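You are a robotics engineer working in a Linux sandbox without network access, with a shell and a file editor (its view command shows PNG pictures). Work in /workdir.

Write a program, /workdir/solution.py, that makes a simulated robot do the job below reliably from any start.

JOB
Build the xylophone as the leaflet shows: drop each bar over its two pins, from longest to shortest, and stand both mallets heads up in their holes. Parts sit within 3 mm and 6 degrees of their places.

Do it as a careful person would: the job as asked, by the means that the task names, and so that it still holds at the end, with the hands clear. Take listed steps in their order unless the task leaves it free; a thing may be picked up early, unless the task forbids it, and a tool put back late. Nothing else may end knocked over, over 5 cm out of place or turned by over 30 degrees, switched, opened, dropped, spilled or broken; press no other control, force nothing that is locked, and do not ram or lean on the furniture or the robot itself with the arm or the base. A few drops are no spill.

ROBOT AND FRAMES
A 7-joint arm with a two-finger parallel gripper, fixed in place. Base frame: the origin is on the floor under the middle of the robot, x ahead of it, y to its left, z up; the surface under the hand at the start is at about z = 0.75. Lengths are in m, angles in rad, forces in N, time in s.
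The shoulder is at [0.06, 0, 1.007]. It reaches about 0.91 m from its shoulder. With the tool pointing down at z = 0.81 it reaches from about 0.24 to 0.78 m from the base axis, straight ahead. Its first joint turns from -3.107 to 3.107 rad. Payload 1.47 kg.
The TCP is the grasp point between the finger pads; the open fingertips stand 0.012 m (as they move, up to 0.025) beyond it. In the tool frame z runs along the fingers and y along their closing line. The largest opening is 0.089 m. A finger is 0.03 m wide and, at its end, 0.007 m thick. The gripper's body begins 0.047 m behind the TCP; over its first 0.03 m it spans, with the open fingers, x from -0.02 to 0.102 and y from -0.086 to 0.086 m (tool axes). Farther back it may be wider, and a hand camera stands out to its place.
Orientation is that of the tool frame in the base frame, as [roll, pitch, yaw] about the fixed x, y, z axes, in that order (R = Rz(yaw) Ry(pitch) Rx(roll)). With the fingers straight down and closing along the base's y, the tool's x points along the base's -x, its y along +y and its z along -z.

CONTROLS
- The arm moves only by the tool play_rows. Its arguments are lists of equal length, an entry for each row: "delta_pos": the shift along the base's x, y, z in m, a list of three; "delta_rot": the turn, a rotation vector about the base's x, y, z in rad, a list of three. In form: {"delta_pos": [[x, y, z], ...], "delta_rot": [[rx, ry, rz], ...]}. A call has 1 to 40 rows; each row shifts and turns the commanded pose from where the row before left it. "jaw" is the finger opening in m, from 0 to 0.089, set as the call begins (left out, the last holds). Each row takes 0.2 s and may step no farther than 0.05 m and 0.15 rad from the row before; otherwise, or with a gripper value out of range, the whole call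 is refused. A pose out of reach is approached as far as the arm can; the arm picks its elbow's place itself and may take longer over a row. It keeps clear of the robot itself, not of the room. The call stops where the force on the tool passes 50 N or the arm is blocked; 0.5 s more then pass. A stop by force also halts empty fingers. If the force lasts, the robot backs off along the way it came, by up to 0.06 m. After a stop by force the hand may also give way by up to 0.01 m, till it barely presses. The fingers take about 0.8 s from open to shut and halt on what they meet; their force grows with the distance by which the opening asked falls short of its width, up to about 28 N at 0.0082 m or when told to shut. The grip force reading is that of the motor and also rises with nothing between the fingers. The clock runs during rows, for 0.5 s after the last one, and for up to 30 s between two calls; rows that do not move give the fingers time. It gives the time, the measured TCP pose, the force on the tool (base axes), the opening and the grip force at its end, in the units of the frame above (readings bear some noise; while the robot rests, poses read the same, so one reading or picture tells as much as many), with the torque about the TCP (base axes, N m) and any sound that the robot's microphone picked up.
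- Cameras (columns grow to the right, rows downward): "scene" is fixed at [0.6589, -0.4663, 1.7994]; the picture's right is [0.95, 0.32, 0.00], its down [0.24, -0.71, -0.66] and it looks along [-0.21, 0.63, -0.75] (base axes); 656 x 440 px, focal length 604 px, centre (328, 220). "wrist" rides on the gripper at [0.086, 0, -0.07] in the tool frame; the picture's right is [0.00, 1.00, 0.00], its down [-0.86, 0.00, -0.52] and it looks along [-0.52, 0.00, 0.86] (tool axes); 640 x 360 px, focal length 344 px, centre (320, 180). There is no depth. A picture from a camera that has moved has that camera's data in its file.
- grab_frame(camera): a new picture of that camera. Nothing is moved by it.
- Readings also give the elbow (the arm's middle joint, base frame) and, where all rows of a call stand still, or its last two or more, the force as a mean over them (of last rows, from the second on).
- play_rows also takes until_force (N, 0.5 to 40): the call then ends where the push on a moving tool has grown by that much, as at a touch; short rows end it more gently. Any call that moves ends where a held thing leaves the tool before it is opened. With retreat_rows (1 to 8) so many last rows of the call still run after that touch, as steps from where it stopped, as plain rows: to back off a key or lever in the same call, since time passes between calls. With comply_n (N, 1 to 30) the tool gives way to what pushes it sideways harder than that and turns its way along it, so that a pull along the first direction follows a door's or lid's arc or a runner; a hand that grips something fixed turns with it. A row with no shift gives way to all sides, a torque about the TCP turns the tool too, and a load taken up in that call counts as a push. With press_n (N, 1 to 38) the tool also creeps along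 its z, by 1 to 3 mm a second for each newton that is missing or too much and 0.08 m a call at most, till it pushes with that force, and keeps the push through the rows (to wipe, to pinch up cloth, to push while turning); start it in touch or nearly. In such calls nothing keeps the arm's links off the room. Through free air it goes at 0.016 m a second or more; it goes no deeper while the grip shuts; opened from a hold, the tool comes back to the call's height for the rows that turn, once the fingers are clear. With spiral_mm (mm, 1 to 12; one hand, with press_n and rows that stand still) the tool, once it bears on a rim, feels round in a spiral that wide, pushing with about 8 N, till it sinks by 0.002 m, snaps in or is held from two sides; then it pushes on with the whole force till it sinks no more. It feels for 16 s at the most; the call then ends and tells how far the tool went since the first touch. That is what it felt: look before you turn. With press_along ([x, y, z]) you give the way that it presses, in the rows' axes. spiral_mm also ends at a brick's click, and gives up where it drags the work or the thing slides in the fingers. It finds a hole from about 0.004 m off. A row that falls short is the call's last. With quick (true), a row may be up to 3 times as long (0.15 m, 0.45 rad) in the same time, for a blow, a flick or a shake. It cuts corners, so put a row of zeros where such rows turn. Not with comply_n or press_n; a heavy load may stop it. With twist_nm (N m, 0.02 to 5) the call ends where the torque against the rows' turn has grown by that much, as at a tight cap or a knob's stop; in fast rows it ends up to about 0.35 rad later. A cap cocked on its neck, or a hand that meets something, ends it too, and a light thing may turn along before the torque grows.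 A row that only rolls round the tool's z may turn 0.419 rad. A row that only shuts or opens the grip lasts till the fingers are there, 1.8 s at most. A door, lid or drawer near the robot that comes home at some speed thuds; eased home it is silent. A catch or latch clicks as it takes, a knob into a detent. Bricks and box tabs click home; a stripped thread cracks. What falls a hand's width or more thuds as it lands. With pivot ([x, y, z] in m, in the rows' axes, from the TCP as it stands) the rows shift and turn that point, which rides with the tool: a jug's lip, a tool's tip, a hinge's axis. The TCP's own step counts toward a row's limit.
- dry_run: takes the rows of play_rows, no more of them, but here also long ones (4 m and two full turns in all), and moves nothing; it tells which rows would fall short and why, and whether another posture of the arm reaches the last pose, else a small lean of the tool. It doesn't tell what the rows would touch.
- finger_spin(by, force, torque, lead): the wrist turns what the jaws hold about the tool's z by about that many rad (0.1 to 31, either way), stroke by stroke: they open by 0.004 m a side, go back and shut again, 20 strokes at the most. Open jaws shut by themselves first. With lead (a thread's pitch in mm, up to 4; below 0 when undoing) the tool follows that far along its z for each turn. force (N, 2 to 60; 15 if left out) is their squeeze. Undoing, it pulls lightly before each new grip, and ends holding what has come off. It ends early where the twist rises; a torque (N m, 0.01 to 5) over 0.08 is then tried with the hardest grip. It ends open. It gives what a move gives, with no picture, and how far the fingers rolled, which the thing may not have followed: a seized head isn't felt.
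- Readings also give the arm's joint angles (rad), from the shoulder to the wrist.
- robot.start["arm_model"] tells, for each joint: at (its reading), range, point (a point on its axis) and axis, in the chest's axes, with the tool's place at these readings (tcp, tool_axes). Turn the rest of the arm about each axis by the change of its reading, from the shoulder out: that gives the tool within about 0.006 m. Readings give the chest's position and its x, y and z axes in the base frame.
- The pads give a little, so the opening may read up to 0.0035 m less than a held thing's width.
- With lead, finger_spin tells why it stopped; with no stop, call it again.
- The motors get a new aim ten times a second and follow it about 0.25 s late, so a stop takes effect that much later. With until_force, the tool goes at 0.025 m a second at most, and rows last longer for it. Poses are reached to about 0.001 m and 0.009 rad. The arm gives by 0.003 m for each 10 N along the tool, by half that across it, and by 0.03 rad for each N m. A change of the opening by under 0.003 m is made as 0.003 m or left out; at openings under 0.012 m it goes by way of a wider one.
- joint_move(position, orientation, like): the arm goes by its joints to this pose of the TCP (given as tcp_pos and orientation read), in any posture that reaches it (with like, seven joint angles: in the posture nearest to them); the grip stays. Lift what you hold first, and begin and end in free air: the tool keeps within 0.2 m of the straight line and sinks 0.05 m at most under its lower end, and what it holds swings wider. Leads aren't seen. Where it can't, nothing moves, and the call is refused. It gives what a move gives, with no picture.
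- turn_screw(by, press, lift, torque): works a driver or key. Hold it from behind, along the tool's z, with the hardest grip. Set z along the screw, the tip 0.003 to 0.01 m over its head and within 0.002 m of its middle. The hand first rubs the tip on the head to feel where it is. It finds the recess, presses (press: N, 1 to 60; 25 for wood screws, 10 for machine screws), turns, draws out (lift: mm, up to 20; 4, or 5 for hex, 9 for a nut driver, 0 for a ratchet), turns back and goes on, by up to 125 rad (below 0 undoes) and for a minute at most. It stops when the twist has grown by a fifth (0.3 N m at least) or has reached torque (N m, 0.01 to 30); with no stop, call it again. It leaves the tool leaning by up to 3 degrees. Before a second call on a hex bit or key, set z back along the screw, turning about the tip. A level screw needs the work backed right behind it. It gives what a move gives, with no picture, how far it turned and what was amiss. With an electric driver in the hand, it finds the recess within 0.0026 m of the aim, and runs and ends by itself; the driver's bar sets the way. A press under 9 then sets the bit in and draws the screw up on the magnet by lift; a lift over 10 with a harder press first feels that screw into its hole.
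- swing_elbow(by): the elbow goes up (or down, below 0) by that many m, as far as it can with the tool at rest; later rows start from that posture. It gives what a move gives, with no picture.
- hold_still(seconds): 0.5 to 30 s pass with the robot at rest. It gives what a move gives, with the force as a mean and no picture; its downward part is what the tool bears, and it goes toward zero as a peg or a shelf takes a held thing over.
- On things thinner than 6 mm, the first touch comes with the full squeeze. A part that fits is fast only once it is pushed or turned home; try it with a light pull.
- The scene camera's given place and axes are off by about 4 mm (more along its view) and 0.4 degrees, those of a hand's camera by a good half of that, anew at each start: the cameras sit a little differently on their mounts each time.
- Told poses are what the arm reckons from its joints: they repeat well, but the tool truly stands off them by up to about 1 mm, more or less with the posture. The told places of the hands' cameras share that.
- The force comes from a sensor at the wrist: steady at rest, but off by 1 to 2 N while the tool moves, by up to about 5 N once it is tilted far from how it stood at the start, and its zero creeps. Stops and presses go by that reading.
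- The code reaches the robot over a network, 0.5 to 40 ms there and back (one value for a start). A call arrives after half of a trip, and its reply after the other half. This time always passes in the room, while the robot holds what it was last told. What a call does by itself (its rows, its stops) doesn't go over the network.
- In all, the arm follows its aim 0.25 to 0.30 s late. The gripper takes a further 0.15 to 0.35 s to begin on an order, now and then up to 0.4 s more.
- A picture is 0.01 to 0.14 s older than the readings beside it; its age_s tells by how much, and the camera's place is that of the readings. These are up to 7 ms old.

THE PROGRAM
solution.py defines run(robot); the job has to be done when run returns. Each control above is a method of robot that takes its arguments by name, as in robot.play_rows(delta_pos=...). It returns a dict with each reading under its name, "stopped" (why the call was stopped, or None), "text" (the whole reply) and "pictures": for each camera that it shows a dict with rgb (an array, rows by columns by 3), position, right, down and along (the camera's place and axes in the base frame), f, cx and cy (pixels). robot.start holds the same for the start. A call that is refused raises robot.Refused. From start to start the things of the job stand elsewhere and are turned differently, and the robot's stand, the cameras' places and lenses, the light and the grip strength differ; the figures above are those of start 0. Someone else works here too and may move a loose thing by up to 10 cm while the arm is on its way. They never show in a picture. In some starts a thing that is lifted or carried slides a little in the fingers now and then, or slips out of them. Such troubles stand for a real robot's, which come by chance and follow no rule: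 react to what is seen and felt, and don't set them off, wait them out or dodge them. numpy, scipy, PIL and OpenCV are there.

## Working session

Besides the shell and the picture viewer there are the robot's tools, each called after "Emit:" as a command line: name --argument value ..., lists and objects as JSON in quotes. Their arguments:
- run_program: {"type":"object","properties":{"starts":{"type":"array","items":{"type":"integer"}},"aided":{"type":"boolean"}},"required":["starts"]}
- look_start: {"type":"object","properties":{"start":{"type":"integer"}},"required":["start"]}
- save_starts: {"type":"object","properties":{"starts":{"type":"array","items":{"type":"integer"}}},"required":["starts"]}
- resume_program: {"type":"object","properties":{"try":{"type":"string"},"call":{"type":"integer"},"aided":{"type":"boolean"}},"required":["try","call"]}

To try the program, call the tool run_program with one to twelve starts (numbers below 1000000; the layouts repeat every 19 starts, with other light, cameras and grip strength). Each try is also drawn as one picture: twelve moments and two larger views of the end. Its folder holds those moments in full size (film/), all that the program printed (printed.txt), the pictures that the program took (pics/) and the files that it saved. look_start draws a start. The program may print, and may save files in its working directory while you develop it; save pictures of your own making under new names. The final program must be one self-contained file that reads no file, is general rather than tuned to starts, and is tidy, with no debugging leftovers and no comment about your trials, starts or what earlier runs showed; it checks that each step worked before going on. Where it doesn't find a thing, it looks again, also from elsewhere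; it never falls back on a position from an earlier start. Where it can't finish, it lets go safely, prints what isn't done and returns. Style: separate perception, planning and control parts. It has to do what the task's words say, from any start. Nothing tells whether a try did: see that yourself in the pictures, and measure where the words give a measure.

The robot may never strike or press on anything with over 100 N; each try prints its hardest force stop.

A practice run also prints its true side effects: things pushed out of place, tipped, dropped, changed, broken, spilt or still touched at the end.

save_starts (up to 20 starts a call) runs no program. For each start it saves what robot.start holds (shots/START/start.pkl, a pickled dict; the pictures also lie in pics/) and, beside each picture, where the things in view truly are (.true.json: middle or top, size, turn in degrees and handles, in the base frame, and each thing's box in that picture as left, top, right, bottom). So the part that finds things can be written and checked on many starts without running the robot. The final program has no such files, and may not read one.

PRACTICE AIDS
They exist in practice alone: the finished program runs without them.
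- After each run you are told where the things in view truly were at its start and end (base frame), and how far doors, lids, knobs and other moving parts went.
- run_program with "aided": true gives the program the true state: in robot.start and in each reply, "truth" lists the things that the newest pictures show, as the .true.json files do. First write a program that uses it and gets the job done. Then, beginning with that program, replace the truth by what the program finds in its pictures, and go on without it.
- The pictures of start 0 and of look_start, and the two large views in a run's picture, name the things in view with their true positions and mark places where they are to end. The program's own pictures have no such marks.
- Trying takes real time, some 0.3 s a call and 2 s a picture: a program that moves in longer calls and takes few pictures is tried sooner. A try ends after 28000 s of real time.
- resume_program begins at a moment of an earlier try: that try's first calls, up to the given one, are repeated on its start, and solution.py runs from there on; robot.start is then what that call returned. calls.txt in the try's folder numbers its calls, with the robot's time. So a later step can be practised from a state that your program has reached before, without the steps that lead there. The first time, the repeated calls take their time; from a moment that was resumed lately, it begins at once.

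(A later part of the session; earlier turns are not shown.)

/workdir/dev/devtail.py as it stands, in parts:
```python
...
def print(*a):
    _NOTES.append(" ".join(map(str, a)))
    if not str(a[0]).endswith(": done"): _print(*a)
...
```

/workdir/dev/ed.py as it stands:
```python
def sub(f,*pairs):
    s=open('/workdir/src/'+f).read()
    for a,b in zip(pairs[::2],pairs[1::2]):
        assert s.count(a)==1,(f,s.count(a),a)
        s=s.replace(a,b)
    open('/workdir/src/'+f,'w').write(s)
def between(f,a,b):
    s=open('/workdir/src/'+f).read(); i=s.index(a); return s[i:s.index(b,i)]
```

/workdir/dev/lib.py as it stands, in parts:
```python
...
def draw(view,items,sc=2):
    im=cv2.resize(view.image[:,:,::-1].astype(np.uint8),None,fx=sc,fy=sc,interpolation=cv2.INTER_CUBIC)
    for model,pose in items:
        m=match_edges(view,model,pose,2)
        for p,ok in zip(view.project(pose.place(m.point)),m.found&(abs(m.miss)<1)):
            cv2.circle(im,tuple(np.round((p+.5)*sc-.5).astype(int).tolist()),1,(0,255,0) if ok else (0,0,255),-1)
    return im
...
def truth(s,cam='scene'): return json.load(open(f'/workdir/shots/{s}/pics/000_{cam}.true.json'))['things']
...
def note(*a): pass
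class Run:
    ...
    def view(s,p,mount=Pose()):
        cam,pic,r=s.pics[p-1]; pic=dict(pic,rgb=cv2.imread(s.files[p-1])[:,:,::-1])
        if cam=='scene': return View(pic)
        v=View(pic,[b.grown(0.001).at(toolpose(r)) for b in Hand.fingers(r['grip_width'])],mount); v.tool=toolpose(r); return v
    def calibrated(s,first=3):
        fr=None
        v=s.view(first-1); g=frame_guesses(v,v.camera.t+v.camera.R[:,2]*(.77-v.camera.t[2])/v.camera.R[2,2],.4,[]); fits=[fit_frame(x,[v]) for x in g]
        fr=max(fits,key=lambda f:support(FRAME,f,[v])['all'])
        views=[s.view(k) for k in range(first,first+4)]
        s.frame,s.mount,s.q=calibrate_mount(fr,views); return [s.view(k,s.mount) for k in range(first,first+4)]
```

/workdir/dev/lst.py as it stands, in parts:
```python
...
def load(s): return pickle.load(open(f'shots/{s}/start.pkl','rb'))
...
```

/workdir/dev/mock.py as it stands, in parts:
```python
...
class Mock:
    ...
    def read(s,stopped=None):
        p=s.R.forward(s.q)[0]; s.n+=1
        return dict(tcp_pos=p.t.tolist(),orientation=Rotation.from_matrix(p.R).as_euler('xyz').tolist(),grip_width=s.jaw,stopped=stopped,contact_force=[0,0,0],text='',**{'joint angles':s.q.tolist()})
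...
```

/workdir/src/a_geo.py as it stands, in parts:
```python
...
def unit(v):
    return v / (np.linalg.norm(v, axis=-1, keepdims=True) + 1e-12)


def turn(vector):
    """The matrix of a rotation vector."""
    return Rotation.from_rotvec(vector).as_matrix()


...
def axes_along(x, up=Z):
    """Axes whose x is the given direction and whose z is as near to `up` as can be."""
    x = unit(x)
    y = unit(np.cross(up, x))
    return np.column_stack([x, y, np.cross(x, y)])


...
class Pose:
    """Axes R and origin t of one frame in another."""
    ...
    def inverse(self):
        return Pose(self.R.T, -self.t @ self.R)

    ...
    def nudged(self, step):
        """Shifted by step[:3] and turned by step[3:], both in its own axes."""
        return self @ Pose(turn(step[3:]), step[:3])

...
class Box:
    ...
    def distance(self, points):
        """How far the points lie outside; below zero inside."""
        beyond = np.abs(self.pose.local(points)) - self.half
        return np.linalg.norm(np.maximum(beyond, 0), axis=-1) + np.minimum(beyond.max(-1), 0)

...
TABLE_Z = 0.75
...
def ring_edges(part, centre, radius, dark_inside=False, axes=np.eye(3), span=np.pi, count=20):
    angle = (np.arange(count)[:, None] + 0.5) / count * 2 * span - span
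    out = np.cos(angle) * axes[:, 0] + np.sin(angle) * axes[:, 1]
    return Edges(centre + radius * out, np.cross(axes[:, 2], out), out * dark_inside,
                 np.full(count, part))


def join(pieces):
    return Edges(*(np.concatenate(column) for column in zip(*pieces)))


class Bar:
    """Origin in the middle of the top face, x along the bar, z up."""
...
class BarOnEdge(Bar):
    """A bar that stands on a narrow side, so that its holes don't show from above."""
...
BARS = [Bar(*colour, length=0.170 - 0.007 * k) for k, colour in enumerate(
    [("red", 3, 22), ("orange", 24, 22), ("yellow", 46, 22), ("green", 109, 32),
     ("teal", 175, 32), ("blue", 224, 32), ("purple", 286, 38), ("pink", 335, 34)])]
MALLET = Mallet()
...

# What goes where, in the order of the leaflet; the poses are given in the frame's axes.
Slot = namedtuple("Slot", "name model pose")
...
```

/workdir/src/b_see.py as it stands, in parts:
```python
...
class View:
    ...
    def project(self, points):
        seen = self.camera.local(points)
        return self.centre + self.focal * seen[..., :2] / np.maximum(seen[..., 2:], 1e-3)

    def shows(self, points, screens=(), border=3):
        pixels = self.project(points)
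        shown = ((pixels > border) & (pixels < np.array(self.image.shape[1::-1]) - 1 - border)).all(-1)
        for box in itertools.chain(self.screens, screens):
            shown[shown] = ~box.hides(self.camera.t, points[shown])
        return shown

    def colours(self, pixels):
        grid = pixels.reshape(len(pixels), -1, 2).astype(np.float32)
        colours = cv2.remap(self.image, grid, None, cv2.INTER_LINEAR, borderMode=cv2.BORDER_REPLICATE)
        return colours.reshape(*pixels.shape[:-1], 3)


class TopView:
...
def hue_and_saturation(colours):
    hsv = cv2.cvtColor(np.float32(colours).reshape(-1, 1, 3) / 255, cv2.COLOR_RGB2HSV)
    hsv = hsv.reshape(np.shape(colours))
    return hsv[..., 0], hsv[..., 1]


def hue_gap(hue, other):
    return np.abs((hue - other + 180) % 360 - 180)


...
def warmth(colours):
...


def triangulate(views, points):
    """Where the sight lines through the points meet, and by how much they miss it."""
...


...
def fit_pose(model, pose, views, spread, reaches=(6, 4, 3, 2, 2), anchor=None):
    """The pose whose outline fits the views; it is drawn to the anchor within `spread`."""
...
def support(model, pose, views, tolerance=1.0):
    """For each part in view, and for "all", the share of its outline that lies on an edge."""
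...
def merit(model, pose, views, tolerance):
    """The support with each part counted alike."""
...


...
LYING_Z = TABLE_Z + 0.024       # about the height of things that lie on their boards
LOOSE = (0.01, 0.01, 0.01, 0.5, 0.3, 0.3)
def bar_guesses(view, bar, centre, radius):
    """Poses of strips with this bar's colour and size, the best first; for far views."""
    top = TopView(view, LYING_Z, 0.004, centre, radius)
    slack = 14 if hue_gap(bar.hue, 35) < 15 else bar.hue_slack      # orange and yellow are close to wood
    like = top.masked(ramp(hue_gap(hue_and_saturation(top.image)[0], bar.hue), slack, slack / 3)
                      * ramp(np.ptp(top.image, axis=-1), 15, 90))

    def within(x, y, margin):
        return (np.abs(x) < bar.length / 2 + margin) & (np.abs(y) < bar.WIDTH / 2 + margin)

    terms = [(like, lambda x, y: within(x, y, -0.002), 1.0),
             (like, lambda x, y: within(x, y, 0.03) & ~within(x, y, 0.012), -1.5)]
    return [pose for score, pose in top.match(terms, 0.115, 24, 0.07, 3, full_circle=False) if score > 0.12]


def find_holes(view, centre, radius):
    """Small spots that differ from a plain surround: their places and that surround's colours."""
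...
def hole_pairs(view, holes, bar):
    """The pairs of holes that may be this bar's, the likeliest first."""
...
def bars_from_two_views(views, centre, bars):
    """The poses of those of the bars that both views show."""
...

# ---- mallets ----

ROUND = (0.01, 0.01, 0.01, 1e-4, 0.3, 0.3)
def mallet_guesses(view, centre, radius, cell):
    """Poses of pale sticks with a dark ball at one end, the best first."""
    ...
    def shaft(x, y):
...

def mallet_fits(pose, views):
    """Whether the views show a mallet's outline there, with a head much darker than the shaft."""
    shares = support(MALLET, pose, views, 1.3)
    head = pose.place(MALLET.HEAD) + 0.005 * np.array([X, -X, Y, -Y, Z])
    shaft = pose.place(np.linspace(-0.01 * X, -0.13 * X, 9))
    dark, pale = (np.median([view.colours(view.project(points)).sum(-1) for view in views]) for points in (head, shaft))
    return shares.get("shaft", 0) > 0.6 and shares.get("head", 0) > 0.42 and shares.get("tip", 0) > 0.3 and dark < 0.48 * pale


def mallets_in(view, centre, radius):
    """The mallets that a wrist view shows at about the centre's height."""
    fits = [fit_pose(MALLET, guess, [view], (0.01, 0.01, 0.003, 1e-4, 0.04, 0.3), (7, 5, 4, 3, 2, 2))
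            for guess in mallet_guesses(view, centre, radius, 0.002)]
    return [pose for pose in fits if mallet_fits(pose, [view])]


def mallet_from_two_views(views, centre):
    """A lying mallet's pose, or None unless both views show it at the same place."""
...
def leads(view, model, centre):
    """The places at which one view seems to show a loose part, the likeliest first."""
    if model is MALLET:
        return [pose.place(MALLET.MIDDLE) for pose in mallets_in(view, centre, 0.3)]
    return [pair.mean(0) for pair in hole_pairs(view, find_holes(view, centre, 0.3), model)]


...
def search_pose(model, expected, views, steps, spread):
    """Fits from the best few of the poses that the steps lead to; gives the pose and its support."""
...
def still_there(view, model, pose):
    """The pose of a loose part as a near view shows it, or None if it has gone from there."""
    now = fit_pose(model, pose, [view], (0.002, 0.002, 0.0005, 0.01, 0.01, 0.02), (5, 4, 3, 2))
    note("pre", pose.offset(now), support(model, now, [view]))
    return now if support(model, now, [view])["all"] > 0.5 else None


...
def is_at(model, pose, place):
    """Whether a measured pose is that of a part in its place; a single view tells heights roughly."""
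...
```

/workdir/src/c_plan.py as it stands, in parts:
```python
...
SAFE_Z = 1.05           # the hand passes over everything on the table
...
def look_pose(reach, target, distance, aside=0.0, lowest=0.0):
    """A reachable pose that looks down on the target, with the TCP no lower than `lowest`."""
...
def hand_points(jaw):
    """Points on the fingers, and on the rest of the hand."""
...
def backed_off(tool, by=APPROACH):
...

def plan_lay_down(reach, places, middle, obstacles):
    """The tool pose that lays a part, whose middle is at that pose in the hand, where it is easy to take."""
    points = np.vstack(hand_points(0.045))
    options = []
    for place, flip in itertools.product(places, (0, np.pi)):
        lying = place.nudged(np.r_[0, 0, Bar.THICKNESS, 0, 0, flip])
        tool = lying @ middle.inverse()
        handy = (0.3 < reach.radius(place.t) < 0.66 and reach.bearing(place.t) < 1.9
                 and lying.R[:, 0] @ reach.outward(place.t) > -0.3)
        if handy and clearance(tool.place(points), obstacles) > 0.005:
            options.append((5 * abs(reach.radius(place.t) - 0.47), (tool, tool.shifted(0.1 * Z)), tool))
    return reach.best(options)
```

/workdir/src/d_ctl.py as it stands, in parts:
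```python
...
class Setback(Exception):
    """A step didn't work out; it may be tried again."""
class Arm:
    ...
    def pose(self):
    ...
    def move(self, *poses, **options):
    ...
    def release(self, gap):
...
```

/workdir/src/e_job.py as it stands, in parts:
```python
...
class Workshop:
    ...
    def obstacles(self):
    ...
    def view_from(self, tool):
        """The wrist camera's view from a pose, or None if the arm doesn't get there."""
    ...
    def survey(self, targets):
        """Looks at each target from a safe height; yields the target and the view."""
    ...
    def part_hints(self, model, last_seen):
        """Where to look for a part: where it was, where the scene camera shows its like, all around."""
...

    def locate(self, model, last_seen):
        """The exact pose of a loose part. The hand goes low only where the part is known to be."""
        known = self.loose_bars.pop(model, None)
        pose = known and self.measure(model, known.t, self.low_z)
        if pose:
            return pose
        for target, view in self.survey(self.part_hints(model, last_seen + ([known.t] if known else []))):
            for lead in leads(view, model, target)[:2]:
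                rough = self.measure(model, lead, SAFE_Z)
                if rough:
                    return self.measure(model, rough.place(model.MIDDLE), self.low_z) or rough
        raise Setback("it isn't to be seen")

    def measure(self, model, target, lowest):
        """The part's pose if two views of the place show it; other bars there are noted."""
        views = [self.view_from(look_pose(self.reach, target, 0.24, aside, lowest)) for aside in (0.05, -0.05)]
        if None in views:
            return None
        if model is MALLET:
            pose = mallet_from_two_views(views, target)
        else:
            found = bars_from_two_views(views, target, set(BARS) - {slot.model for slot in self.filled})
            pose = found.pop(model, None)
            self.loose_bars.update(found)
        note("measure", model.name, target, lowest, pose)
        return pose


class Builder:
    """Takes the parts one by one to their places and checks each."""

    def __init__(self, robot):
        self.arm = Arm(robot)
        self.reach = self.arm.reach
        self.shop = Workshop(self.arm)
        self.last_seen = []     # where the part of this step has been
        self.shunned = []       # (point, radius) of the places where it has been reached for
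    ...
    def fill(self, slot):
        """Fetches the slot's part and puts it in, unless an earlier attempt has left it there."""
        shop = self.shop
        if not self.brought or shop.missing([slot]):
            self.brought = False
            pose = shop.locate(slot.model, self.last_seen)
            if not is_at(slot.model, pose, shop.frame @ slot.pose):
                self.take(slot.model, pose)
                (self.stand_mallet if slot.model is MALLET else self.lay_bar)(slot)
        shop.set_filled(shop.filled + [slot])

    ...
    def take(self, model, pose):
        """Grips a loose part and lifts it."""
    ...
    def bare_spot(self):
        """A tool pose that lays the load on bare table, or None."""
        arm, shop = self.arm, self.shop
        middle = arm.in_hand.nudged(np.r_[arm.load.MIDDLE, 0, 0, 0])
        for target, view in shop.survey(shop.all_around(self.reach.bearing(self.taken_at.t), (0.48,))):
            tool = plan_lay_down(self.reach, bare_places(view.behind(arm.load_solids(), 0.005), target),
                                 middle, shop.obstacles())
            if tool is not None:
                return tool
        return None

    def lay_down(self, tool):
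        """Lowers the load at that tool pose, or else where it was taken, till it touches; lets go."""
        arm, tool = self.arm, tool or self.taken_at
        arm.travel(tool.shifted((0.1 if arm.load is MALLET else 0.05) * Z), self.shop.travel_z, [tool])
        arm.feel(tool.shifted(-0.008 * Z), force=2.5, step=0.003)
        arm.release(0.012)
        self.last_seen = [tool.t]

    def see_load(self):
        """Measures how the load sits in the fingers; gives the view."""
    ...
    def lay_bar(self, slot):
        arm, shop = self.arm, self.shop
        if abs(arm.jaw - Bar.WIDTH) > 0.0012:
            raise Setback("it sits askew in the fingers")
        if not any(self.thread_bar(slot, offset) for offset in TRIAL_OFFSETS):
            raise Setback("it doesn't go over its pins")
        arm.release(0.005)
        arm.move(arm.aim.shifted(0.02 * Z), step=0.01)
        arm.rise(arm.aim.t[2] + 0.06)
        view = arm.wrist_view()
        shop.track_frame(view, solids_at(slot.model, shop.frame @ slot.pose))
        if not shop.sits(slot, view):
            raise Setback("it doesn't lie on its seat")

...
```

```bash
cd /workdir && cat > /tmp/a.py <<'E'
exec(open('/workdir/dev/lib.py').read())
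def roam(model,pose,views,seed,n,spread,scales):
    random=np.random.default_rng(seed); best=pose; share=0; centre=model.solids[0].pose.t
    for k in range(n):
        steps=random.normal(size=(40,6))*spread*scales[k%len(scales)]
        steps[:,:3]+=centre-turn(steps[:,3:])@centre
        cand,sh=search_pose(model,best if k%4 else pose,views,steps,LOOSE); m=merit(model,cand,views,1.)
        if m>share: best,share=cand,m
        if sh['all']>.93 and m>.85: break
    return best,support(model,best,views)['all'],k
for s,bar,ps,c in ((5,BARS[1],((39,40),(44,45)),(.472,.344)),):
    r=Run(f'016_start{s}'); r.calibrated(); model=BarOnEdge(bar)
    for p in ps:
        views=[r.view(k,r.mount) for k in p]
        for pair in itertools.product(*(bar_guesses(v,bar,np.r_[c,LYING_Z],.15)[:2] for v in views)):
            middle,miss=triangulate(views,[g.t for g in pair])
            if miss>.006 or not TABLE_Z-.02<middle[2]<TABLE_Z+.1 or middle[0]<.4: continue
            for spread,scales in (([.004,.004,.008,.4,.25,.06],(1,)),([.003,.002,.006,.5,.25,.04],(1,)),([.003,.003,.008,.5,.3,.05],(1,.5)),([.003,.003,.008,.6,.2,.03],(1,))):
                t=time.time()
                res=[roam(model,Pose(pair[0].R,middle+.014*Z),views,seed,30,np.array(spread),scales) for seed in range(8)]
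                print(s,p,[(round(x[1],2),x[2]) for x in res],round((time.time()-t)/8,1),{(round(x[0].t[2],3),*np.round(np.degrees(np.arcsin(x[0].R[2,:2])))) for x in res if x[1]<.9})
E
OMP_NUM_THREADS=1 python3 /tmp/a.py; wc -l /tmp/malfp.txt
```

```text
5 (39, 40) [(1.0, 6), (1.0, 1), (1.0, 2), (1.0, 4), (1.0, 5), (1.0, 3), (1.0, 1), (1.0, 0)] 0.5 set()
5 (39, 40) [(0.81, 29), (1.0, 3), (1.0, 2), (1.0, 2), (1.0, 5), (1.0, 3), (1.0, 0), (1.0, 0)] 0.9 {(0.801, -25.0, -61.0)}
5 (39, 40) [(1.0, 6), (1.0, 16), (1.0, 2), (1.0, 4), (1.0, 5), (1.0, 6), (1.0, 0), (1.0, 0)] 0.8 set()
5 (39, 40) [(1.0, 3), (1.0, 4), (1.0, 2), (1.0, 4), (1.0, 7), (0.98, 1), (1.0, 4), (1.0, 3)] 0.6 set()
5 (44, 45) [(1.0, 5), (1.0, 15), (1.0, 5), (1.0, 2), (1.0, 5), (0.74, 29), (1.0, 6), (1.0, 0)] 1.3 {(0.801, -25.0, -61.0)}
5 (44, 45) [(1.0, 3), (1.0, 10), (1.0, 3), (0.83, 29), (1.0, 25), (1.0, 3), (1.0, 6), (1.0, 0)] 1.5 {(0.798, -25.0, 65.0)}
5 (44, 45) [(0.64, 29), (1.0, 19), (1.0, 24), (1.0, 4), (1.0, 6), (1.0, 6), (1.0, 5), (1.0, 0)] 1.8 {(0.849, -26.0, -29.0)}
5 (44, 45) [(0.88, 29), (1.0, 3), (1.0, 5), (1.0, 2), (1.0, 5), (0.45, 29), (0.84, 29), (1.0, 1)] 1.9 {(0.794, -25.0, 64.0), (0.837, 6.0, 17.0), (0.817, -24.0, -35.0)}
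1146 /tmp/malfp.txt
```

```bash
cd /workdir && sleep 120; wc -l /tmp/malfp.txt; pgrep -f t_malfp; cat > /tmp/a.py <<'E'
import numpy as np
R=[l.split() for l in open('/tmp/malfp.txt')]; R=[r for r in R if len(r)==9]
A=np.array([[float(x) for x in r[2:]] for r in R]); T=A[:,0]==1
print(T.sum(),(~T).sum())
for sh,he,ti,dk in ((.6,.42,.3,.48),(.6,.25,.3,.48),(.6,.2,.3,.48),(.7,.25,.5,.48),(.7,.25,.5,.55)):
    ok=(A[:,1]>sh)&(A[:,2]>he)&(A[:,3]>ti)&(A[:,4]<dk); print(sh,he,ti,dk,(ok&T).sum(),(ok&~T).sum())
ok=(A[:,1]>.6)&(A[:,2]>.2)&(A[:,3]>.3)&(A[:,4]<.55)
for r,o,t in zip(R,ok,T):
    if o and not t: print('FP',*r)
ok=(A[:,1]>.7)&(A[:,2]>.25)&(A[:,3]>.5)&(A[:,4]<.48)
for r,o,t,a in zip(R,ok,T,A):
    if t and not o and a[2]>=0 and a[3]>=0 and a[4]<1: print('FN',*r)
E
python3 /tmp/a.py
```

```text
1652 /tmp/malfp.txt
5801
162 1490
0.6 0.42 0.3 0.48 153 67
0.6 0.25 0.3 0.48 153 135
0.6 0.2 0.3 0.48 153 178
0.7 0.25 0.5 0.48 153 108
0.7 0.25 0.5 0.55 153 114
FP 013_start1 8 0 1.0 0.54 1.0 0.29 0.047 0.554
FP 013_start1 10 0 1.0 0.54 1.0 0.49 0.049 0.557
FP 013_start1 19 0 0.66 0.38 1.0 0.48 0.666 0.157
FP 013_start1 34 0 0.84 0.46 1.0 0.35 0.671 0.151
FP 013_start1 34 0 0.83 0.21 1.0 0.25 0.657 0.167
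FP 013_start1 36 0 1.0 0.29 1.0 0.45 0.518 0.084
FP 013_start1 36 0 0.82 0.42 1.0 0.29 0.671 0.151
FP 013_start1 36 0 0.84 0.42 1.0 0.23 0.656 0.165
FP 013_start1 78 0 1.0 0.25 1.0 0.23 0.046 0.557
FP 013_start1 80 0 1.0 0.38 1.0 0.23 0.268 0.521
FP 013_start1 80 0 1.0 0.5 1.0 0.31 0.047 0.555
FP 013_start1 82 0 0.88 0.33 1.0 0.16 0.272 0.522
FP 013_start1 82 0 1.0 0.21 1.0 0.37 0.047 0.555
FP 013_start1 88 0 0.98 0.62 1.0 0.43 0.582 0.147
FP 013_start1 88 0 1.0 0.54 0.62 0.43 0.618 0.204
FP 013_start1 88 0 0.79 0.71 0.5 0.25 0.59 0.134
FP 013_start1 88 0 0.98 0.67 0.75 0.42 0.517 0.116
FP 013_start1 88 0 0.88 0.83 0.62 0.34 0.615 0.116
FP 013_start1 90 0 0.87 0.42 0.38 0.53 0.566 0.158
FP 013_start10 19 0 1.0 0.25 1.0 0.27 0.164 0.376
FP 013_start10 19 0 0.78 0.33 0.88 0.34 0.163 0.635
FP 013_start10 79 0 1.0 0.25 1.0 0.36 0.176 0.382
FP 013_start10 81 0 1.0 0.21 1.0 0.37 -0.007 0.587
FP 013_start10 95 0 1.0 0.58 0.5 0.33 0.585 0.258
FP 013_start2 8 0 1.0 0.33 1.0 0.46 0.048 0.485
FP 013_start2 8 0 0.61 0.25 0.5 0.35 0.278 0.483
FP 013_start2 19 0 0.69 0.29 1.0 0.37 0.623 0.048
FP 013_start2 64 0 1.0 0.25 1.0 0.46 0.048 0.483
FP 013_start2 66 0 1.0 0.29 1.0 0.46 0.047 0.483
FP 013_start2 66 0 1.0 0.38 1.0 0.22 0.312 0.492
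FP 013_start3 32 0 1.0 0.46 1.0 0.54 0.057 0.257
FP 013_start3 34 0 1.0 0.21 1.0 0.33 -0.309 0.331
FP 013_start3 36 0 1.0 0.21 1.0 0.3 -0.31 0.332
FP 013_start3 89 0 1.0 0.29 1.0 0.38 -0.308 0.331
FP 013_start3 91 0 1.0 0.33 1.0 0.34 -0.306 0.331
FP 013_start4 133 0 1.0 0.42 1.0 0.4 0.634 -0.139
FP 013_start4 133 0 1.0 0.67 0.62 0.43 0.481 -0.299
FP 013_start4 133 0 1.0 0.46 1.0 0.39 0.327 -0.302
FP 013_start4 135 0 1.0 0.46 0.62 0.33 0.476 0.284
FP 013_start4 135 0 1.0 0.5 1.0 0.29 0.303 0.217
FP 013_start4 135 0 0.91 0.5 0.62 0.33 0.291 0.243
FP 013_start8 5 0 0.98 0.62 1.0 0.15 0.317 0.564
FP 013_start8 5 0 1.0 0.86 1.0 0.38 0.327 0.581
FP 013_start8 20 0 0.71 0.38 0.75 0.44 0.726 0.135
FP 013_start8 74 0 1.0 0.25 1.0 0.45 0.173 0.605
FP 013_start8 74 0 1.0 0.67 1.0 0.24 0.349 0.528
FP 013_start8 76 0 1.0 0.29 1.0 0.46 0.173 0.604
FP 013_start8 76 0 0.98 0.42 1.0 0.35 0.345 0.529
FP 013_start8 78 0 0.99 0.29 1.0 0.31 0.346 0.53
FP 013_start8 84 0 0.92 0.46 0.75 0.32 0.642 0.159
FP 013_start8 84 0 1.0 0.79 0.5 0.54 0.671 0.19
FP 014_start11 35 0 1.0 0.25 1.0 0.36 0.008 0.648
FP 014_start11 51 0 1.0 0.21 1.0 0.51 0.008 0.649
FP 014_start11 53 0 1.0 0.25 1.0 0.52 0.006 0.649
FP 014_start11 76 0 1.0 0.29 1.0 0.39 0.363 0.26
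FP 014_start11 76 0 1.0 0.25 1.0 0.43 0.387 0.261
FP 014_start11 76 0 0.87 0.42 1.0 0.4 0.524 0.269
FP 014_start11 76 0 0.86 0.46 0.5 0.39 0.581 0.309
FP 014_start11 78 0 1.0 0.62 0.5 0.51 0.164 0.717
FP 014_start11 91 0 1.0 0.21 1.0 0.51 0.008 0.65
FP 014_start12 52 0 1.0 0.29 1.0 0.38 0.449 0.082
FP 014_start12 52 0 0.68 0.29 0.88 0.5 0.533 0.216
FP 014_start12 91 0 1.0 0.25 1.0 0.5 -0.03 0.54
FP 014_start12 91 0 1.0 0.33 1.0 0.23 0.21 0.55
FP 014_start12 93 0 1.0 0.25 1.0 0.51 -0.031 0.539
FP 014_start12 93 0 0.93 0.29 1.0 0.17 0.214 0.551
FP 014_start12 99 0 0.98 0.25 0.5 0.3 0.529 0.184
FP 014_start12 99 0 0.98 0.33 0.62 0.32 0.57 0.239
FP 014_start12 99 0 0.84 0.71 0.5 0.4 0.546 0.169
FP 014_start12 101 0 0.99 0.25 0.5 0.29 0.529 0.184
FP 014_start12 101 0 1.0 0.33 0.62 0.38 0.572 0.237
FP 014_start12 101 0 0.77 0.58 0.38 0.33 0.547 0.167
FP 014_start13 60 0 0.86 0.42 0.5 0.4 0.551 0.172
FP 014_start13 67 0 0.79 0.54 1.0 0.42 0.544 0.274
FP 014_start13 69 0 0.73 0.67 1.0 0.54 0.126 0.724
FP 014_start13 69 0 0.79 0.71 0.75 0.33 0.141 0.703
FP 014_start13 69 0 0.83 0.46 1.0 0.21 0.107 0.744
FP 014_start13 76 0 0.87 0.62 0.5 0.44 0.313 0.43
FP 014_start13 80 0 0.86 0.21 0.5 0.32 0.599 0.222
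FP 014_start13 80 0 0.88 0.5 0.5 0.5 0.553 0.171
FP 014_start13 82 0 0.86 0.25 0.38 0.24 0.569 0.252
FP 014_start13 87 0 0.82 0.67 1.0 0.43 0.546 0.273
FP 014_start13 89 0 0.74 0.62 0.75 0.33 0.14 0.704
FP 014_start13 91 0 0.83 0.33 0.5 0.4 0.598 0.225
FP 014_start13 91 0 0.84 0.38 0.5 0.46 0.551 0.176
FP 014_start3 117 0 1.0 0.29 1.0 0.53 0.058 0.258
FP 014_start3 119 0 1.0 0.29 1.0 0.34 -0.307 0.331
FP 014_start3 121 0 1.0 0.29 1.0 0.31 -0.309 0.333
FP 014_start3 123 0 1.0 0.25 1.0 0.33 -0.308 0.331
FP 014_start3 127 0 1.0 0.46 0.38 0.38 0.313 0.468
FP 014_start3 129 0 1.0 0.5 1.0 0.41 0.045 0.253
FP 014_start3 129 0 1.0 1.0 1.0 0.38 -0.083 0.542
FP 014_start3 131 0 1.0 1.0 1.0 0.29 -0.089 0.542
FP 014_start3 131 0 0.74 1.0 0.38 0.4 -0.199 0.485
FP 014_start3 133 0 1.0 1.0 1.0 0.29 -0.089 0.542
FP 014_start3 139 0 1.0 0.38 1.0 0.53 0.058 0.252
FP 014_start4 68 0 1.0 0.42 1.0 0.38 0.326 0.362
FP 014_start4 70 0 1.0 0.42 1.0 0.34 0.326 0.362
FP 014_start4 90 0 1.0 0.42 1.0 0.41 0.634 -0.139
FP 014_start4 90 0 1.0 0.58 0.38 0.35 0.482 -0.297
FP 014_start4 92 0 0.97 1.0 1.0 0.33 0.577 0.1
FP 014_start4 92 0 1.0 0.42 1.0 0.29 0.303 0.217
FP 014_start4 92 0 1.0 0.5 0.5 0.53 0.409 0.289
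FP 014_start4 94 0 1.0 1.0 1.0 0.31 0.579 0.104
FP 014_start4 96 0 1.0 1.0 0.5 0.3 0.579 0.104
FP 014_start7 76 0 0.96 0.29 0.5 0.33 0.456 0.136
FP 014_start7 76 0 0.82 0.46 1.0 0.42 0.577 0.229
FP 014_start7 78 0 1.0 0.38 1.0 0.52 0.146 0.628
FP 014_start7 116 0 0.63 0.58 1.0 0.4 0.283 0.179
FP 014_start7 116 0 0.87 0.5 1.0 0.25 0.286 0.149
FP 014_start7 116 0 1.0 0.42 0.62 0.35 0.579 0.226
FP 014_start9 84 0 0.89 0.38 1.0 0.26 0.535 0.582
FP 014_start9 84 0 1.0 0.58 0.5 0.5 0.582 0.238
FP 014_start9 86 0 1.0 0.25 1.0 0.32 0.211 0.287
FP 014_start9 86 0 1.0 0.58 0.38 0.34 0.177 0.669
FP 014_start9 86 0 1.0 0.46 0.75 0.36 0.133 0.616
FP 015_start13 2 0 0.97 0.58 0.75 0.44 0.427 0.471
FP 015_start13 9 0 1.0 0.38 1.0 0.39 -0.012 0.642
FP 015_start13 66 0 1.0 0.46 1.0 0.41 -0.012 0.642
FP 015_start13 85 0 0.66 0.25 1.0 0.28 0.11 0.344
FP 015_start14 81 0 1.0 0.58 1.0 0.17 0.278 0.53
FP 015_start14 83 0 1.0 0.38 1.0 0.23 0.275 0.529
FP 015_start14 85 0 1.0 0.25 1.0 0.38 0.061 0.556
FP 015_start14 85 0 0.83 0.38 1.0 0.17 0.279 0.53
FP 015_start14 91 0 0.89 0.75 1.0 0.43 0.617 0.204
FP 015_start15 2 0 1.0 0.33 1.0 0.22 0.319 0.487
FP 015_start15 2 0 0.88 0.46 0.5 0.14 0.338 0.429
FP 015_start15 5 0 1.0 0.29 1.0 0.35 0.307 0.507
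FP 015_start15 9 0 1.0 0.21 1.0 0.32 0.118 0.485
FP 015_start15 74 0 0.99 0.25 1.0 0.35 0.118 0.484
FP 015_start15 74 0 0.97 0.33 1.0 0.42 0.361 0.492
FP 015_start15 74 0 1.0 0.38 1.0 0.23 0.345 0.477
FP 015_start15 76 0 1.0 0.29 1.0 0.36 0.118 0.484
FP 015_start15 76 0 0.81 0.29 1.0 0.26 0.343 0.478
FP 015_start15 84 0 0.96 0.38 0.38 0.36 0.71 0.167
FP 015_start15 84 0 0.93 0.62 1.0 0.3 0.661 0.105
FP 015_start15 84 0 0.94 0.54 0.62 0.34 0.727 0.152
FP 015_start16 10 0 1.0 0.38 1.0 0.4 0.052 0.494
FP 015_start16 19 0 0.98 0.58 1.0 0.23 0.559 0.275
FP 015_start16 36 0 1.0 0.5 1.0 0.25 0.554 0.274
FP 015_start16 71 0 0.82 0.58 1.0 0.39 0.563 0.278
FP 015_start16 90 0 1.0 0.25 1.0 0.38 0.593 0.275
FP 015_start16 92 0 0.67 0.5 1.0 0.39 0.212 0.239
FP 015_start16 94 0 0.63 0.62 0.38 0.35 0.208 0.244
FP 015_start17 84 0 1.0 0.29 1.0 0.43 0.154 0.589
FP 015_start17 84 0 0.87 0.21 1.0 0.41 0.373 0.57
FP 015_start17 86 0 1.0 0.29 1.0 0.46 0.154 0.589
FP 015_start17 86 0 0.83 0.21 1.0 0.28 0.376 0.576
FP 015_start17 94 0 0.96 0.29 0.38 0.3 0.709 0.23
FP 015_start17 94 0 0.8 0.75 0.62 0.4 0.654 0.187
FP 015_start17 94 0 0.66 0.54 1.0 0.3 0.72 0.218
FP 015_start18 15 0 1.0 0.33 1.0 0.4 0.012 0.517
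FP 015_start18 17 0 1.0 0.29 1.0 0.4 0.01 0.516
FP 015_start18 61 0 1.0 0.21 1.0 0.36 0.013 0.519
FP 015_start18 63 0 1.0 0.29 1.0 0.41 0.012 0.517
FP 015_start18 87 0 1.0 0.21 1.0 0.35 0.013 0.519
FP 015_start18 89 0 1.0 0.25 1.0 0.42 0.013 0.518
FP 015_start18 89 0 1.0 0.54 1.0 0.22 0.124 0.361
FP 015_start18 91 0 1.0 0.22 1.0 0.05 0.124 0.356
FP 015_start18 97 0 1.0 0.5 0.75 0.33 0.545 0.129
FP 015_start3 2 0 1.0 0.21 1.0 0.2 0.057 0.247
FP 015_start3 2 0 0.72 0.38 1.0 0.12 0.007 0.254
FP 015_start3 5 0 0.89 0.62 1.0 0.27 0.041 0.241
FP 015_start3 5 0 1.0 0.36 1.0 0.17 0.022 0.246
FP 015_start3 9 0 1.0 0.25 1.0 0.34 -0.309 0.331
FP 015_start3 76 0 1.0 0.21 1.0 0.31 -0.31 0.332
FP 015_start3 78 0 1.0 0.21 1.0 0.34 -0.309 0.331
FP 015_start3 84 0 1.0 0.46 0.5 0.36 0.313 0.467
FP 017_start10028 18 0 1.0 0.25 1.0 0.29 0.119 0.484
FP 017_start10028 83 0 1.0 0.29 1.0 0.28 0.119 0.484
FP 017_start10028 83 0 1.0 0.38 1.0 0.23 0.346 0.475
FP 017_start10028 85 0 1.0 0.33 1.0 0.31 0.118 0.484
FP 017_start10028 85 0 1.0 0.25 1.0 0.24 0.344 0.476
FP 017_start10028 93 0 0.88 0.54 0.88 0.37 0.662 0.105
FP 017_start10028 93 0 1.0 0.42 1.0 0.3 0.697 0.177
FP 017_start10028 93 0 0.91 0.75 1.0 0.41 0.718 0.157
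FP 017_start10028 95 0 1.0 0.54 0.5 0.51 0.658 0.111
FP 017_start10028 97 0 1.0 0.25 0.38 0.33 0.709 0.157
FP 017_start10028 97 0 1.0 0.29 0.38 0.48 0.661 0.109
FP 017_start1019 21 0 0.68 0.29 1.0 0.52 0.548 0.106
FP 017_start1019 23 0 0.67 0.29 0.38 0.46 0.549 0.104
FP 017_start1019 77 0 1.0 0.25 1.0 0.36 -0.029 0.539
FP 017_start1019 79 0 0.98 0.54 1.0 0.14 0.21 0.549
FP 017_start1019 79 0 1.0 0.29 1.0 0.43 -0.03 0.54
FP 017_start1019 81 0 0.92 0.33 0.88 0.1 0.213 0.55
FP 017_start1019 81 0 1.0 0.21 1.0 0.4 -0.031 0.539
FP 017_start1019 84 0 1.0 0.29 1.0 0.38 -0.029 0.539
FP 017_start1019 89 0 0.93 0.42 1.0 0.15 0.21 0.549
FP 017_start1019 89 0 1.0 0.29 1.0 0.41 -0.03 0.54
FP 017_start1019 91 0 1.0 0.38 1.0 0.11 0.214 0.551
FP 017_start1019 91 0 1.0 0.21 1.0 0.41 -0.03 0.539
FP 017_start1019 97 0 0.92 0.33 0.5 0.3 0.517 0.192
FP 017_start1019 97 0 0.99 0.54 0.62 0.39 0.571 0.237
FP 017_start1019 97 0 0.8 0.67 0.62 0.37 0.536 0.173
FP 017_start2020 86 0 1.0 0.21 1.0 0.41 0.263 0.456
FP 017_start2020 90 0 1.0 0.29 1.0 0.43 0.118 0.554
FP 017_start2020 90 0 0.81 0.21 1.0 0.43 0.272 0.475
FP 017_start2020 92 0 0.69 0.21 1.0 0.45 0.272 0.473
FP 017_start2020 98 0 0.74 0.58 0.62 0.46 0.589 0.119
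FP 017_start2020 98 0 1.0 0.75 0.38 0.44 0.64 0.169
FN 014_start13 69 1 0.18 0.5 0.0 0.31 -0.001 0.626
FN 014_start13 89 1 0.24 0.58 0.0 0.3 0.001 0.624
```

```bash
cd /workdir && pkill -f t_malfp; cat > dev/t_malfp.py <<'E'
exec(open('/workdir/dev/lib.py').read())
import multiprocessing as mp
def one(d):
    name=os.path.basename(d); r=Run(name); r.calibrated(); s=int(name.split('start')[1]); out=[]
    T=[np.array(t['centre']) for t in truth(s%19) if t['name']=='mallet']
    ps=[p for p,(c,_,rr) in enumerate(r.pics,1) if c=='wrist' and rr['tcp_pos'][2]>.96 and rr['grip_width']>.08]
    for p in ps[-22:-4]:
        v=r.view(p,r.mount); c=v.camera.t+v.camera.R[:,2]*(LYING_Z-v.camera.t[2])/v.camera.R[2,2]
        for k,g in enumerate(mallet_guesses(v,c,.22,.002)):
            f=fit_pose(MALLET,g,[v],(0.01, 0.01, 0.003, 1e-4, 0.04, 0.3), (7, 5, 4, 3, 2, 2)); b=support(MALLET,f,[v],2.)
            true=min([np.linalg.norm((f.place(MALLET.MIDDLE)-t)[:2]) for t in T]+[1])<.008
            if true or b.get('shaft',0)>.5: out.append((name,p,k,true,b,f.R,f.t,r.mount.R,r.mount.t))
    return out
if __name__=='__main__':
    with mp.Pool(2) as P: R=sum(P.map(one,[d for d in sorted(glob.glob('/workdir/runs/01[457]_*')) if d[-7:] not in ('_start3','_start4') or '015' in d],1),[])
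    pickle.dump(R,open('/tmp/malfp.pkl','wb'))
E
OMP_NUM_THREADS=1 nohup python3 dev/t_malfp.py > /tmp/malfp.txt 2>&1 &
cd /workdir; cat > /tmp/e.py <<'E'
exec(open('/workdir/dev/ed.py').read())
sub('b_see.py','''"""Poses of strips with this bar's colour and size, the best first; for far views."""''','''"""Poses of strips with this bar's colour and size, the best first."""''',
'''# ---- mallets ----
''','''def roam(model, start, views):
    """Seeks a bar's outline round a rough pose, by jumps at random; gives the best pose and its support."""
    random, centre = np.random.default_rng(0), model.solids[0].pose.t
    fits = [(start, {"all": 0.0})]
    while len(fits) < 16 and fits[0][1]["all"] < 0.95:
        steps = random.normal(size=(40, 6)) * (0.004, 0.004, 0.008, 0.4, 0.25, 0.06)
        steps[:, :3] += centre - turn(steps[:, 3:]) @ centre
        fits.append(search_pose(model, fits[0][0] if len(fits) % 4 else start, views, steps, LOOSE))
        fits.sort(key=lambda fit: -fit[1]["all"])
    return fits[0]


def bar_by_outline(views, centre, bar, obstacles):
    """A bar whose holes don't both show, as it stands on edge or is partly covered; or None."""
    for pair in itertools.product(*(bar_guesses(view, bar, centre, 0.15)[:2] for view in views)):
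        middle, miss = triangulate(views, [pose.t for pose in pair])
        if miss > 0.006 or not -0.02 < middle[2] - TABLE_Z < 0.1:
            continue
        for model in (BarOnEdge(bar), bar):
            pose, shares = roam(model, Pose(pair[0].R, middle + model.THICKNESS / 2 * Z), views)
            core = pose.place(model.solids[0].pose.t + np.linspace(-0.4 * X, 0.4 * X, 9) * bar.length)
            hues = [hue_and_saturation(view.colours(view.project(core)))[0] for view in views]
            free = core[:, 2].min() > TABLE_Z and all(box.distance(core).min() > 0.001 for box in obstacles)
            note("outline", type(model).__name__, pose, shares, free, np.median(hue_gap(np.array(hues), bar.hue)))
            if (shares["all"] > 0.86 and shares.get("end", 0) > 0.6 and pose.tilt < 0.95 and free
                    and np.median(hue_gap(np.array(hues), bar.hue)) < bar.hue_slack):
                return Part(model, pose)
    return None


# ---- mallets ----
''','''    return [pair.mean(0) for pair in hole_pairs(view, find_holes(view, centre, 0.3), model)]
''','''    pairs = [pair.mean(0) for pair in hole_pairs(view, find_holes(view, centre, 0.3), model)][:2]
    strips = [pose.t for pose in bar_guesses(view, model, centre, 0.3)[:1]]
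    return pairs + [strip for strip in strips if all(np.linalg.norm(strip - pair) > 0.03 for pair in pairs)]
''','''for pose in mallets_in(view, centre, 0.3)]
''','''for pose in mallets_in(view, centre, 0.3)[:2]]
''')
sub('a_geo.py','''# What goes where, in''','''# A loose part as it lies.
Part = namedtuple("Part", "model pose")

# What goes where, in''')
sub('e_job.py',between('e_job.py','    def locate(self','class Builder'),'''    def locate(self, model, last_seen):
        """A loose part with its exact pose. The hand goes low only where the part is known to be."""
        known = self.loose_bars.pop(model, None)
        part = known and self.measure(model, known.t, self.low_z)
        if part:
            return part
        for target, view in self.survey(self.part_hints(model, last_seen + ([known.t] if known else []))):
            for lead in leads(view, model, target):
                rough = self.measure(model, lead, SAFE_Z)
                if rough:
                    return self.measure(model, rough.pose.place(model.MIDDLE), self.low_z) or rough
        raise Setback("it isn't to be seen")

    def measure(self, model, target, lowest):
        """The part if two views of the place show it; other bars there are noted."""
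        views = [self.view_from(look_pose(self.reach, target, 0.24, aside, lowest)) for aside in (0.05, -0.05)]
        if None in views:
            return None
        if model is MALLET:
            pose = mallet_from_two_views(views, target)
            note("measure", model.name, target, lowest, pose)
            return pose and Part(model, pose)
        found = bars_from_two_views(views, target, set(BARS) - {slot.model for slot in self.filled})
        pose = found.pop(model, None)
        self.loose_bars.update(found)
        note("measure", model.name, target, lowest, pose)
        return Part(model, pose) if pose else bar_by_outline(views, target, model, self.obstacles())


''','''            pose = shop.locate(slot.model, self.last_seen)
            if not is_at(slot.model, pose, shop.frame @ slot.pose):
                self.take(slot.model, pose)
''','''            part = shop.locate(slot.model, self.last_seen)
            if not is_at(*part, shop.frame @ slot.pose):
                self.take(*part)
''','''        if abs(arm.jaw - Bar.WIDTH) > 0.0012:
''','''        if arm.load is not slot.model:
            raise Setback("it stood on edge and has to be laid flat")
        if abs(arm.jaw - Bar.WIDTH) > 0.0012:
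''','''        middle = arm.in_hand.nudged(np.r_[arm.load.MIDDLE, 0, 0, 0])
''','','''                                 middle, shop.obstacles())''','''                                 arm.load, arm.in_hand, shop.obstacles())''',
'''        arm.release(0.012)
        self.last_seen = [tool.t]
''','''        arm.release(0.012)
        self.last_seen = [tool.t]
        arm.move(backed_off(arm.aim, 0.03), step=0.01)
''')
sub('c_plan.py',between('c_plan.py','def plan_lay_down','        handy ='),'''def plan_lay_down(reach, places, model, in_hand, obstacles):
    """The tool pose that lays a part where it is easy to take. A bar on edge is tipped, so that it falls flat."""
    points = np.vstack(hand_points(0.045))
    height, rolls = (0.026, (-0.65, 0.65)) if isinstance(model, BarOnEdge) else (Bar.THICKNESS, (0,))
    options = []
    for place, flip, roll in itertools.product(places, (0, np.pi), rolls):
        lying = place.nudged(np.r_[0, 0, height, 0, 0, flip])
        tool = lying @ Pose(turn(roll * X)) @ Pose(t=-model.MIDDLE) @ in_hand.inverse()
''')
E
python3 /tmp/e.py; grep -n "lay_down\|bare_spot" src/*.py dev/mock.py
```

```text
src/c_plan.py:421:def plan_lay_down(reach, places, model, in_hand, obstacles):
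src/e_job.py:303:                    self.lay_down(self.bare_spot() if attempt == 0 else None)
src/e_job.py:311:    def bare_spot(self):
src/e_job.py:315:            tool = plan_lay_down(self.reach, bare_places(view.behind(arm.load_solids(), 0.005), target),
src/e_job.py:321:    def lay_down(self, tool):
dev/mock.py:113:        Builder.lay_down(b,tool); p=(tool or b.taken_at)@b.arm.in_hand
dev/mock.py:116:    b.lay_down=lay
```

```bash
cd /workdir && for i in $(seq 56); do pgrep -f t_malfp >/dev/null || break; sleep 10; done; cat /tmp/malfp.txt; ls -la /tmp/malfp.pkl
```

```text
-rw-r--r-- 1 agent agent 914601 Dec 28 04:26 /tmp/malfp.pkl
```

```bash
cd /workdir && cat > /tmp/a.py <<'E'
exec(open('/workdir/dev/lib.py').read())
R=pickle.load(open('/tmp/malfp.pkl','rb')); rows=[]; cur=None
for name,p,k,true,b,fR,ft,mR,mt in R:
    if cur!=name: r=Run(name); cur=name; pp=None
    if pp!=p: v=r.view(p,Pose(mR,mt)); pp=p
    f=Pose(fR,ft); s=int(name.split('start')[1])
    T=[np.array(t['centre']) for t in truth(s%19) if t['name']=='mallet']
    if min(np.linalg.norm((f.place(MALLET.MIDDLE)-t)[:2]) for t in T)<.08 and s%19==3 or name=='014_start4' or not v.shows(f.place([0*X,MALLET.HEAD]),border=12).all(): continue
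    h=f.place(MALLET.HEAD); col=lambda q: v.colours(v.project(q))
    ang=np.linspace(-2.4,2.4,12); out=-np.outer(np.cos(ang),f.R[:,0])+np.outer(np.sin(ang),unit(np.cross(Z,f.R[:,0])))
    inner=col(h+.008*out); outer=col(h+.017*out); shaft=col(f.place(np.linspace(-0.01 * X, -0.13 * X, 9)))
    rows.append((true,k,b.get('shaft',0),b.get('head',0),b.get('tip',0),np.median(inner.sum(-1))/np.median(shaft.sum(-1)),
      np.mean(inner[:,0]<outer[:,0]-4),np.mean(inner[:,0]<.85*outer[:,0]),np.median(warmth(inner))-np.median(warmth(shaft)),np.median(warmth(inner)),np.median(warmth(outer)-warmth(inner)),np.ptp(np.sort(warmth(shaft))[1:-1])))
A=np.array(rows,float); np.save('/tmp/A.npy',A); T=(A[:,0]==1)&(A[:,2]>.5); F=(A[:,0]==0)&(A[:,2]>.6)&(A[:,4]>.3)&(A[:,5]<.5)&(A[:,3]>.2)
print(T.sum(),F.sum())
for i,n in enumerate('true k shaft head tip dark darker darker85 dwarm warm ringwarm shaftvar'.split()): print(f'{n:9}',np.percentile(A[T,i],[0,1,5,50,95,99,100]).round(2),np.percentile(A[F,i],[0,5,25,50,75,95,100]).round(2))
E
OMP_NUM_THREADS=1 python3 /tmp/a.py
```

```text
262 239
true      [1. 1. 1. 1. 1. 1. 1.] [0. 0. 0. 0. 0. 0. 0.]
k         [0.   0.   0.   0.   0.   0.39 5.  ] [0. 0. 1. 2. 4. 5. 5.]
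shaft     [0.69 0.93 1.   1.   1.   1.   1.  ] [0.61 0.67 0.84 1.   1.   1.   1.  ]
head      [0.46 0.5  0.67 0.92 1.   1.   1.  ] [0.21 0.21 0.25 0.33 0.46 0.67 0.88]
tip       [1. 1. 1. 1. 1. 1. 1.] [0.38 0.38 1.   1.   1.   1.   1.  ]
dark      [0.18 0.19 0.2  0.25 0.31 0.33 0.35] [0.16 0.22 0.32 0.37 0.42 0.48 0.5 ]
darker    [0.33 0.5  0.67 0.75 1.   1.   1.  ] [0.   0.17 0.33 0.5  0.75 1.   1.  ]
darker85  [0.33 0.42 0.5  0.75 0.83 0.83 0.92] [0.   0.   0.08 0.33 0.58 0.92 1.  ]
dwarm     [-0.15 -0.15 -0.15 -0.12 -0.01  0.02  0.03] [-0.53 -0.2  -0.11 -0.07 -0.03  0.03  0.19]
warm      [-0.02 -0.02 -0.    0.04  0.07  0.08  0.08] [-0.33 -0.    0.06  0.09  0.14  0.21  0.41]
ringwarm  [0.06 0.07 0.07 0.1  0.12 0.12 0.13] [-0.15 -0.05 -0.01  0.    0.01  0.05  0.31]
shaftvar  [0.   0.   0.01 0.02 0.07 0.11 0.13] [0.   0.01 0.02 0.04 0.08 0.25 0.53]
```

```bash
cd /workdir && cat > /tmp/e.py <<'E'
exec(open('/workdir/dev/ed.py').read())
sub('b_see.py',between('b_see.py','def mallet_fits','def mallets_in'),'''def mallet_fits(pose, views):
    """Whether the views show a mallet's outline there, with a black head that stands out from its surround."""
    def colours(points):
        return np.vstack([view.colours(view.project(points)) for view in views])

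    out = ring_edges("head", 0 * X, 1.0, span=2.4, count=12).point @ axes_along(-pose.R[:, 0]).T
    head, surround = (colours(pose.place(MALLET.HEAD) + radius * out) for radius in (0.008, 0.017))
    shaft = colours(pose.place(np.linspace(-0.01 * X, -0.13 * X, 9)))
    distinct = (warmth(surround) - warmth(head) > 0.035) | (surround.sum(-1) > 1.3 * head.sum(-1))
    shares = support(MALLET, pose, views, 2.0)
    return (shares.get("shaft", 0) > 0.6 and shares.get("head", 0) > 0.25 and shares.get("tip", 0) > 0.4
            and distinct.mean() > 0.7 and np.median(head.sum(-1)) < 0.45 * np.median(shaft.sum(-1)))


''','''    return now if support(model, now, [view])["all"] > 0.5 else None''','''    return now if support(model, now, [view], 1.8)["all"] > 0.5 else None''')
E
python3 /tmp/e.py; cat > /tmp/a.py <<'E'
exec(open('/workdir/dev/lib.py').read())
def old(pose, views):
    shares = support(MALLET, pose, views, 1.3)
    head = pose.place(MALLET.HEAD) + 0.005 * np.array([X, -X, Y, -Y, Z])
    shaft = pose.place(np.linspace(-0.01 * X, -0.13 * X, 9))
    dark, pale = (np.median([view.colours(view.project(points)).sum(-1) for view in views]) for points in (head, shaft))
    return shares.get("shaft", 0) > 0.6 and shares.get("head", 0) > 0.42 and shares.get("tip", 0) > 0.3 and dark < 0.48 * pale
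R=pickle.load(open('/tmp/malfp.pkl','rb')); rows=[]; cur=None; fp=[]
for name,p,k,true,b,fR,ft,mR,mt in R:
    if cur!=name: r=Run(name); cur=name; pp=None
    if pp!=p: v=r.view(p,Pose(mR,mt)); pp=p
    f=Pose(fR,ft); s=int(name.split('start')[1])
    if not v.shows(f.place([0*X,MALLET.HEAD]),border=12).all(): continue
    a,o=mallet_fits(f,[v]),old(f,[v]); rows.append((true and b.get('shaft',0)>.5,a,o))
    if a!=rows[-1][0]: fp.append(f'{name[4:]}:p{p}:k{k}:{int(true)}:{f.place(MALLET.MIDDLE)[0]:.2f},{f.place(MALLET.MIDDLE)[1]:.2f}')
A=np.array(rows); T=A[:,0]
print(T.sum(),'new',A[T,1].sum(),A[~T,1].sum(),'old',A[T,2].sum(),A[~T,2].sum()); print(' '.join(fp[:50]))
# dropped mallets lying anywhere
for name in ('016_start0','016_start6','016_start14'):
    r=Run(name); r.calibrated(); n=[]
    for l in open(r.dir+'/notes.txt'):
        m=re.search(r'/p(\d+) measure mallet \[(\S+), (\S+), (\S+)\] (\S+) (.*)',l)
        if m and len(n)<26:
            p=int(m[1]); c=np.array([float(m[i]) for i in (2,3,4)])
            n.append(('-' if m[6]=='None' else '+')+('-' if mallet_from_two_views([r.view(k,r.mount) for k in (p-1,p)],c) is None else '+'))
    print(name,*n)
E
OMP_NUM_THREADS=1 python3 /tmp/a.py
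```

```text
276 new 276 26 old 275 18
start12:p91:k2:0:0.21,0.55 start12:p93:k2:0:0.21,0.55 start12:p102:k4:0:0.47,0.25 start13:p66:k2:0:0.31,0.43 start13:p76:k3:0:0.31,0.43 start13:p86:k4:0:0.31,0.43 start13:p87:k2:0:0.55,0.27 start7:p110:k5:0:0.10,0.58 start14:p85:k2:0:0.28,0.53 start15:p76:k3:0:0.34,0.48 start16:p19:k1:0:0.56,0.27 start16:p20:k1:0:0.56,0.28 start16:p36:k4:0:0.60,0.16 start3:p83:k0:0:0.06,0.25 start1019:p79:k1:0:0.21,0.55 start1019:p85:k1:0:0.21,0.55 start1019:p89:k1:0:0.21,0.55 start3021:p2:k5:0:0.24,0.47 start3021:p76:k2:0:0.25,0.55 start3021:p78:k2:0:0.26,0.55 start6024:p78:k3:0:0.27,0.52 start6024:p82:k1:0:0.27,0.52 start6024:p87:k4:0:0.52,0.19 start8026:p20:k4:0:0.76,0.20 start8026:p35:k2:0:0.76,0.20 start8026:p36:k2:0:0.76,0.20
016_start0 ++ ++ -+ ++ ++ ++ -- ++ ++
016_start6 ++ ++ ++ ++ ++ ++ ++ ++ ++ ++ ++ ++
016_start14 ++ ++ ++ ++ ++ ++ ++ ++ -- --
```

```bash
cd /workdir && cat > /tmp/a.py <<'E'
exec(open('/workdir/dev/lib.py').read())
R=pickle.load(open('/tmp/malfp.pkl','rb')); cur=None; ims=[]; last=None
for name,p,k,true,b,fR,ft,mR,mt in R:
    if true: continue
    if cur!=name: r=Run(name); cur=name; pp=None
    if pp!=p: v=r.view(p,Pose(mR,mt)); pp=p
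    f=Pose(fR,ft)
    if not v.shows(f.place([0*X,MALLET.HEAD]),border=12).all() or not mallet_fits(f,[v]): continue
    key=(name,*np.round(f.t[:2]*25))
    if key==last: continue
    last=key
    im=draw(v,[(MALLET,f)],1.5); u=(v.project(f.place(MALLET.MIDDLE))*1.5).astype(int); im=cv2.copyMakeBorder(im,160,160,160,160,0); ims.append(im[u[1]:u[1]+320,u[0]:u[0]+320])
ims=(ims+[ims[0]*0]*18)[:18]
cv2.imwrite('/tmp/m.png',np.vstack([np.hstack(ims[i:i+6]) for i in (0,6,12)]))
E
OMP_NUM_THREADS=1 python3 /tmp/a.py
```

```text
(no output)
```

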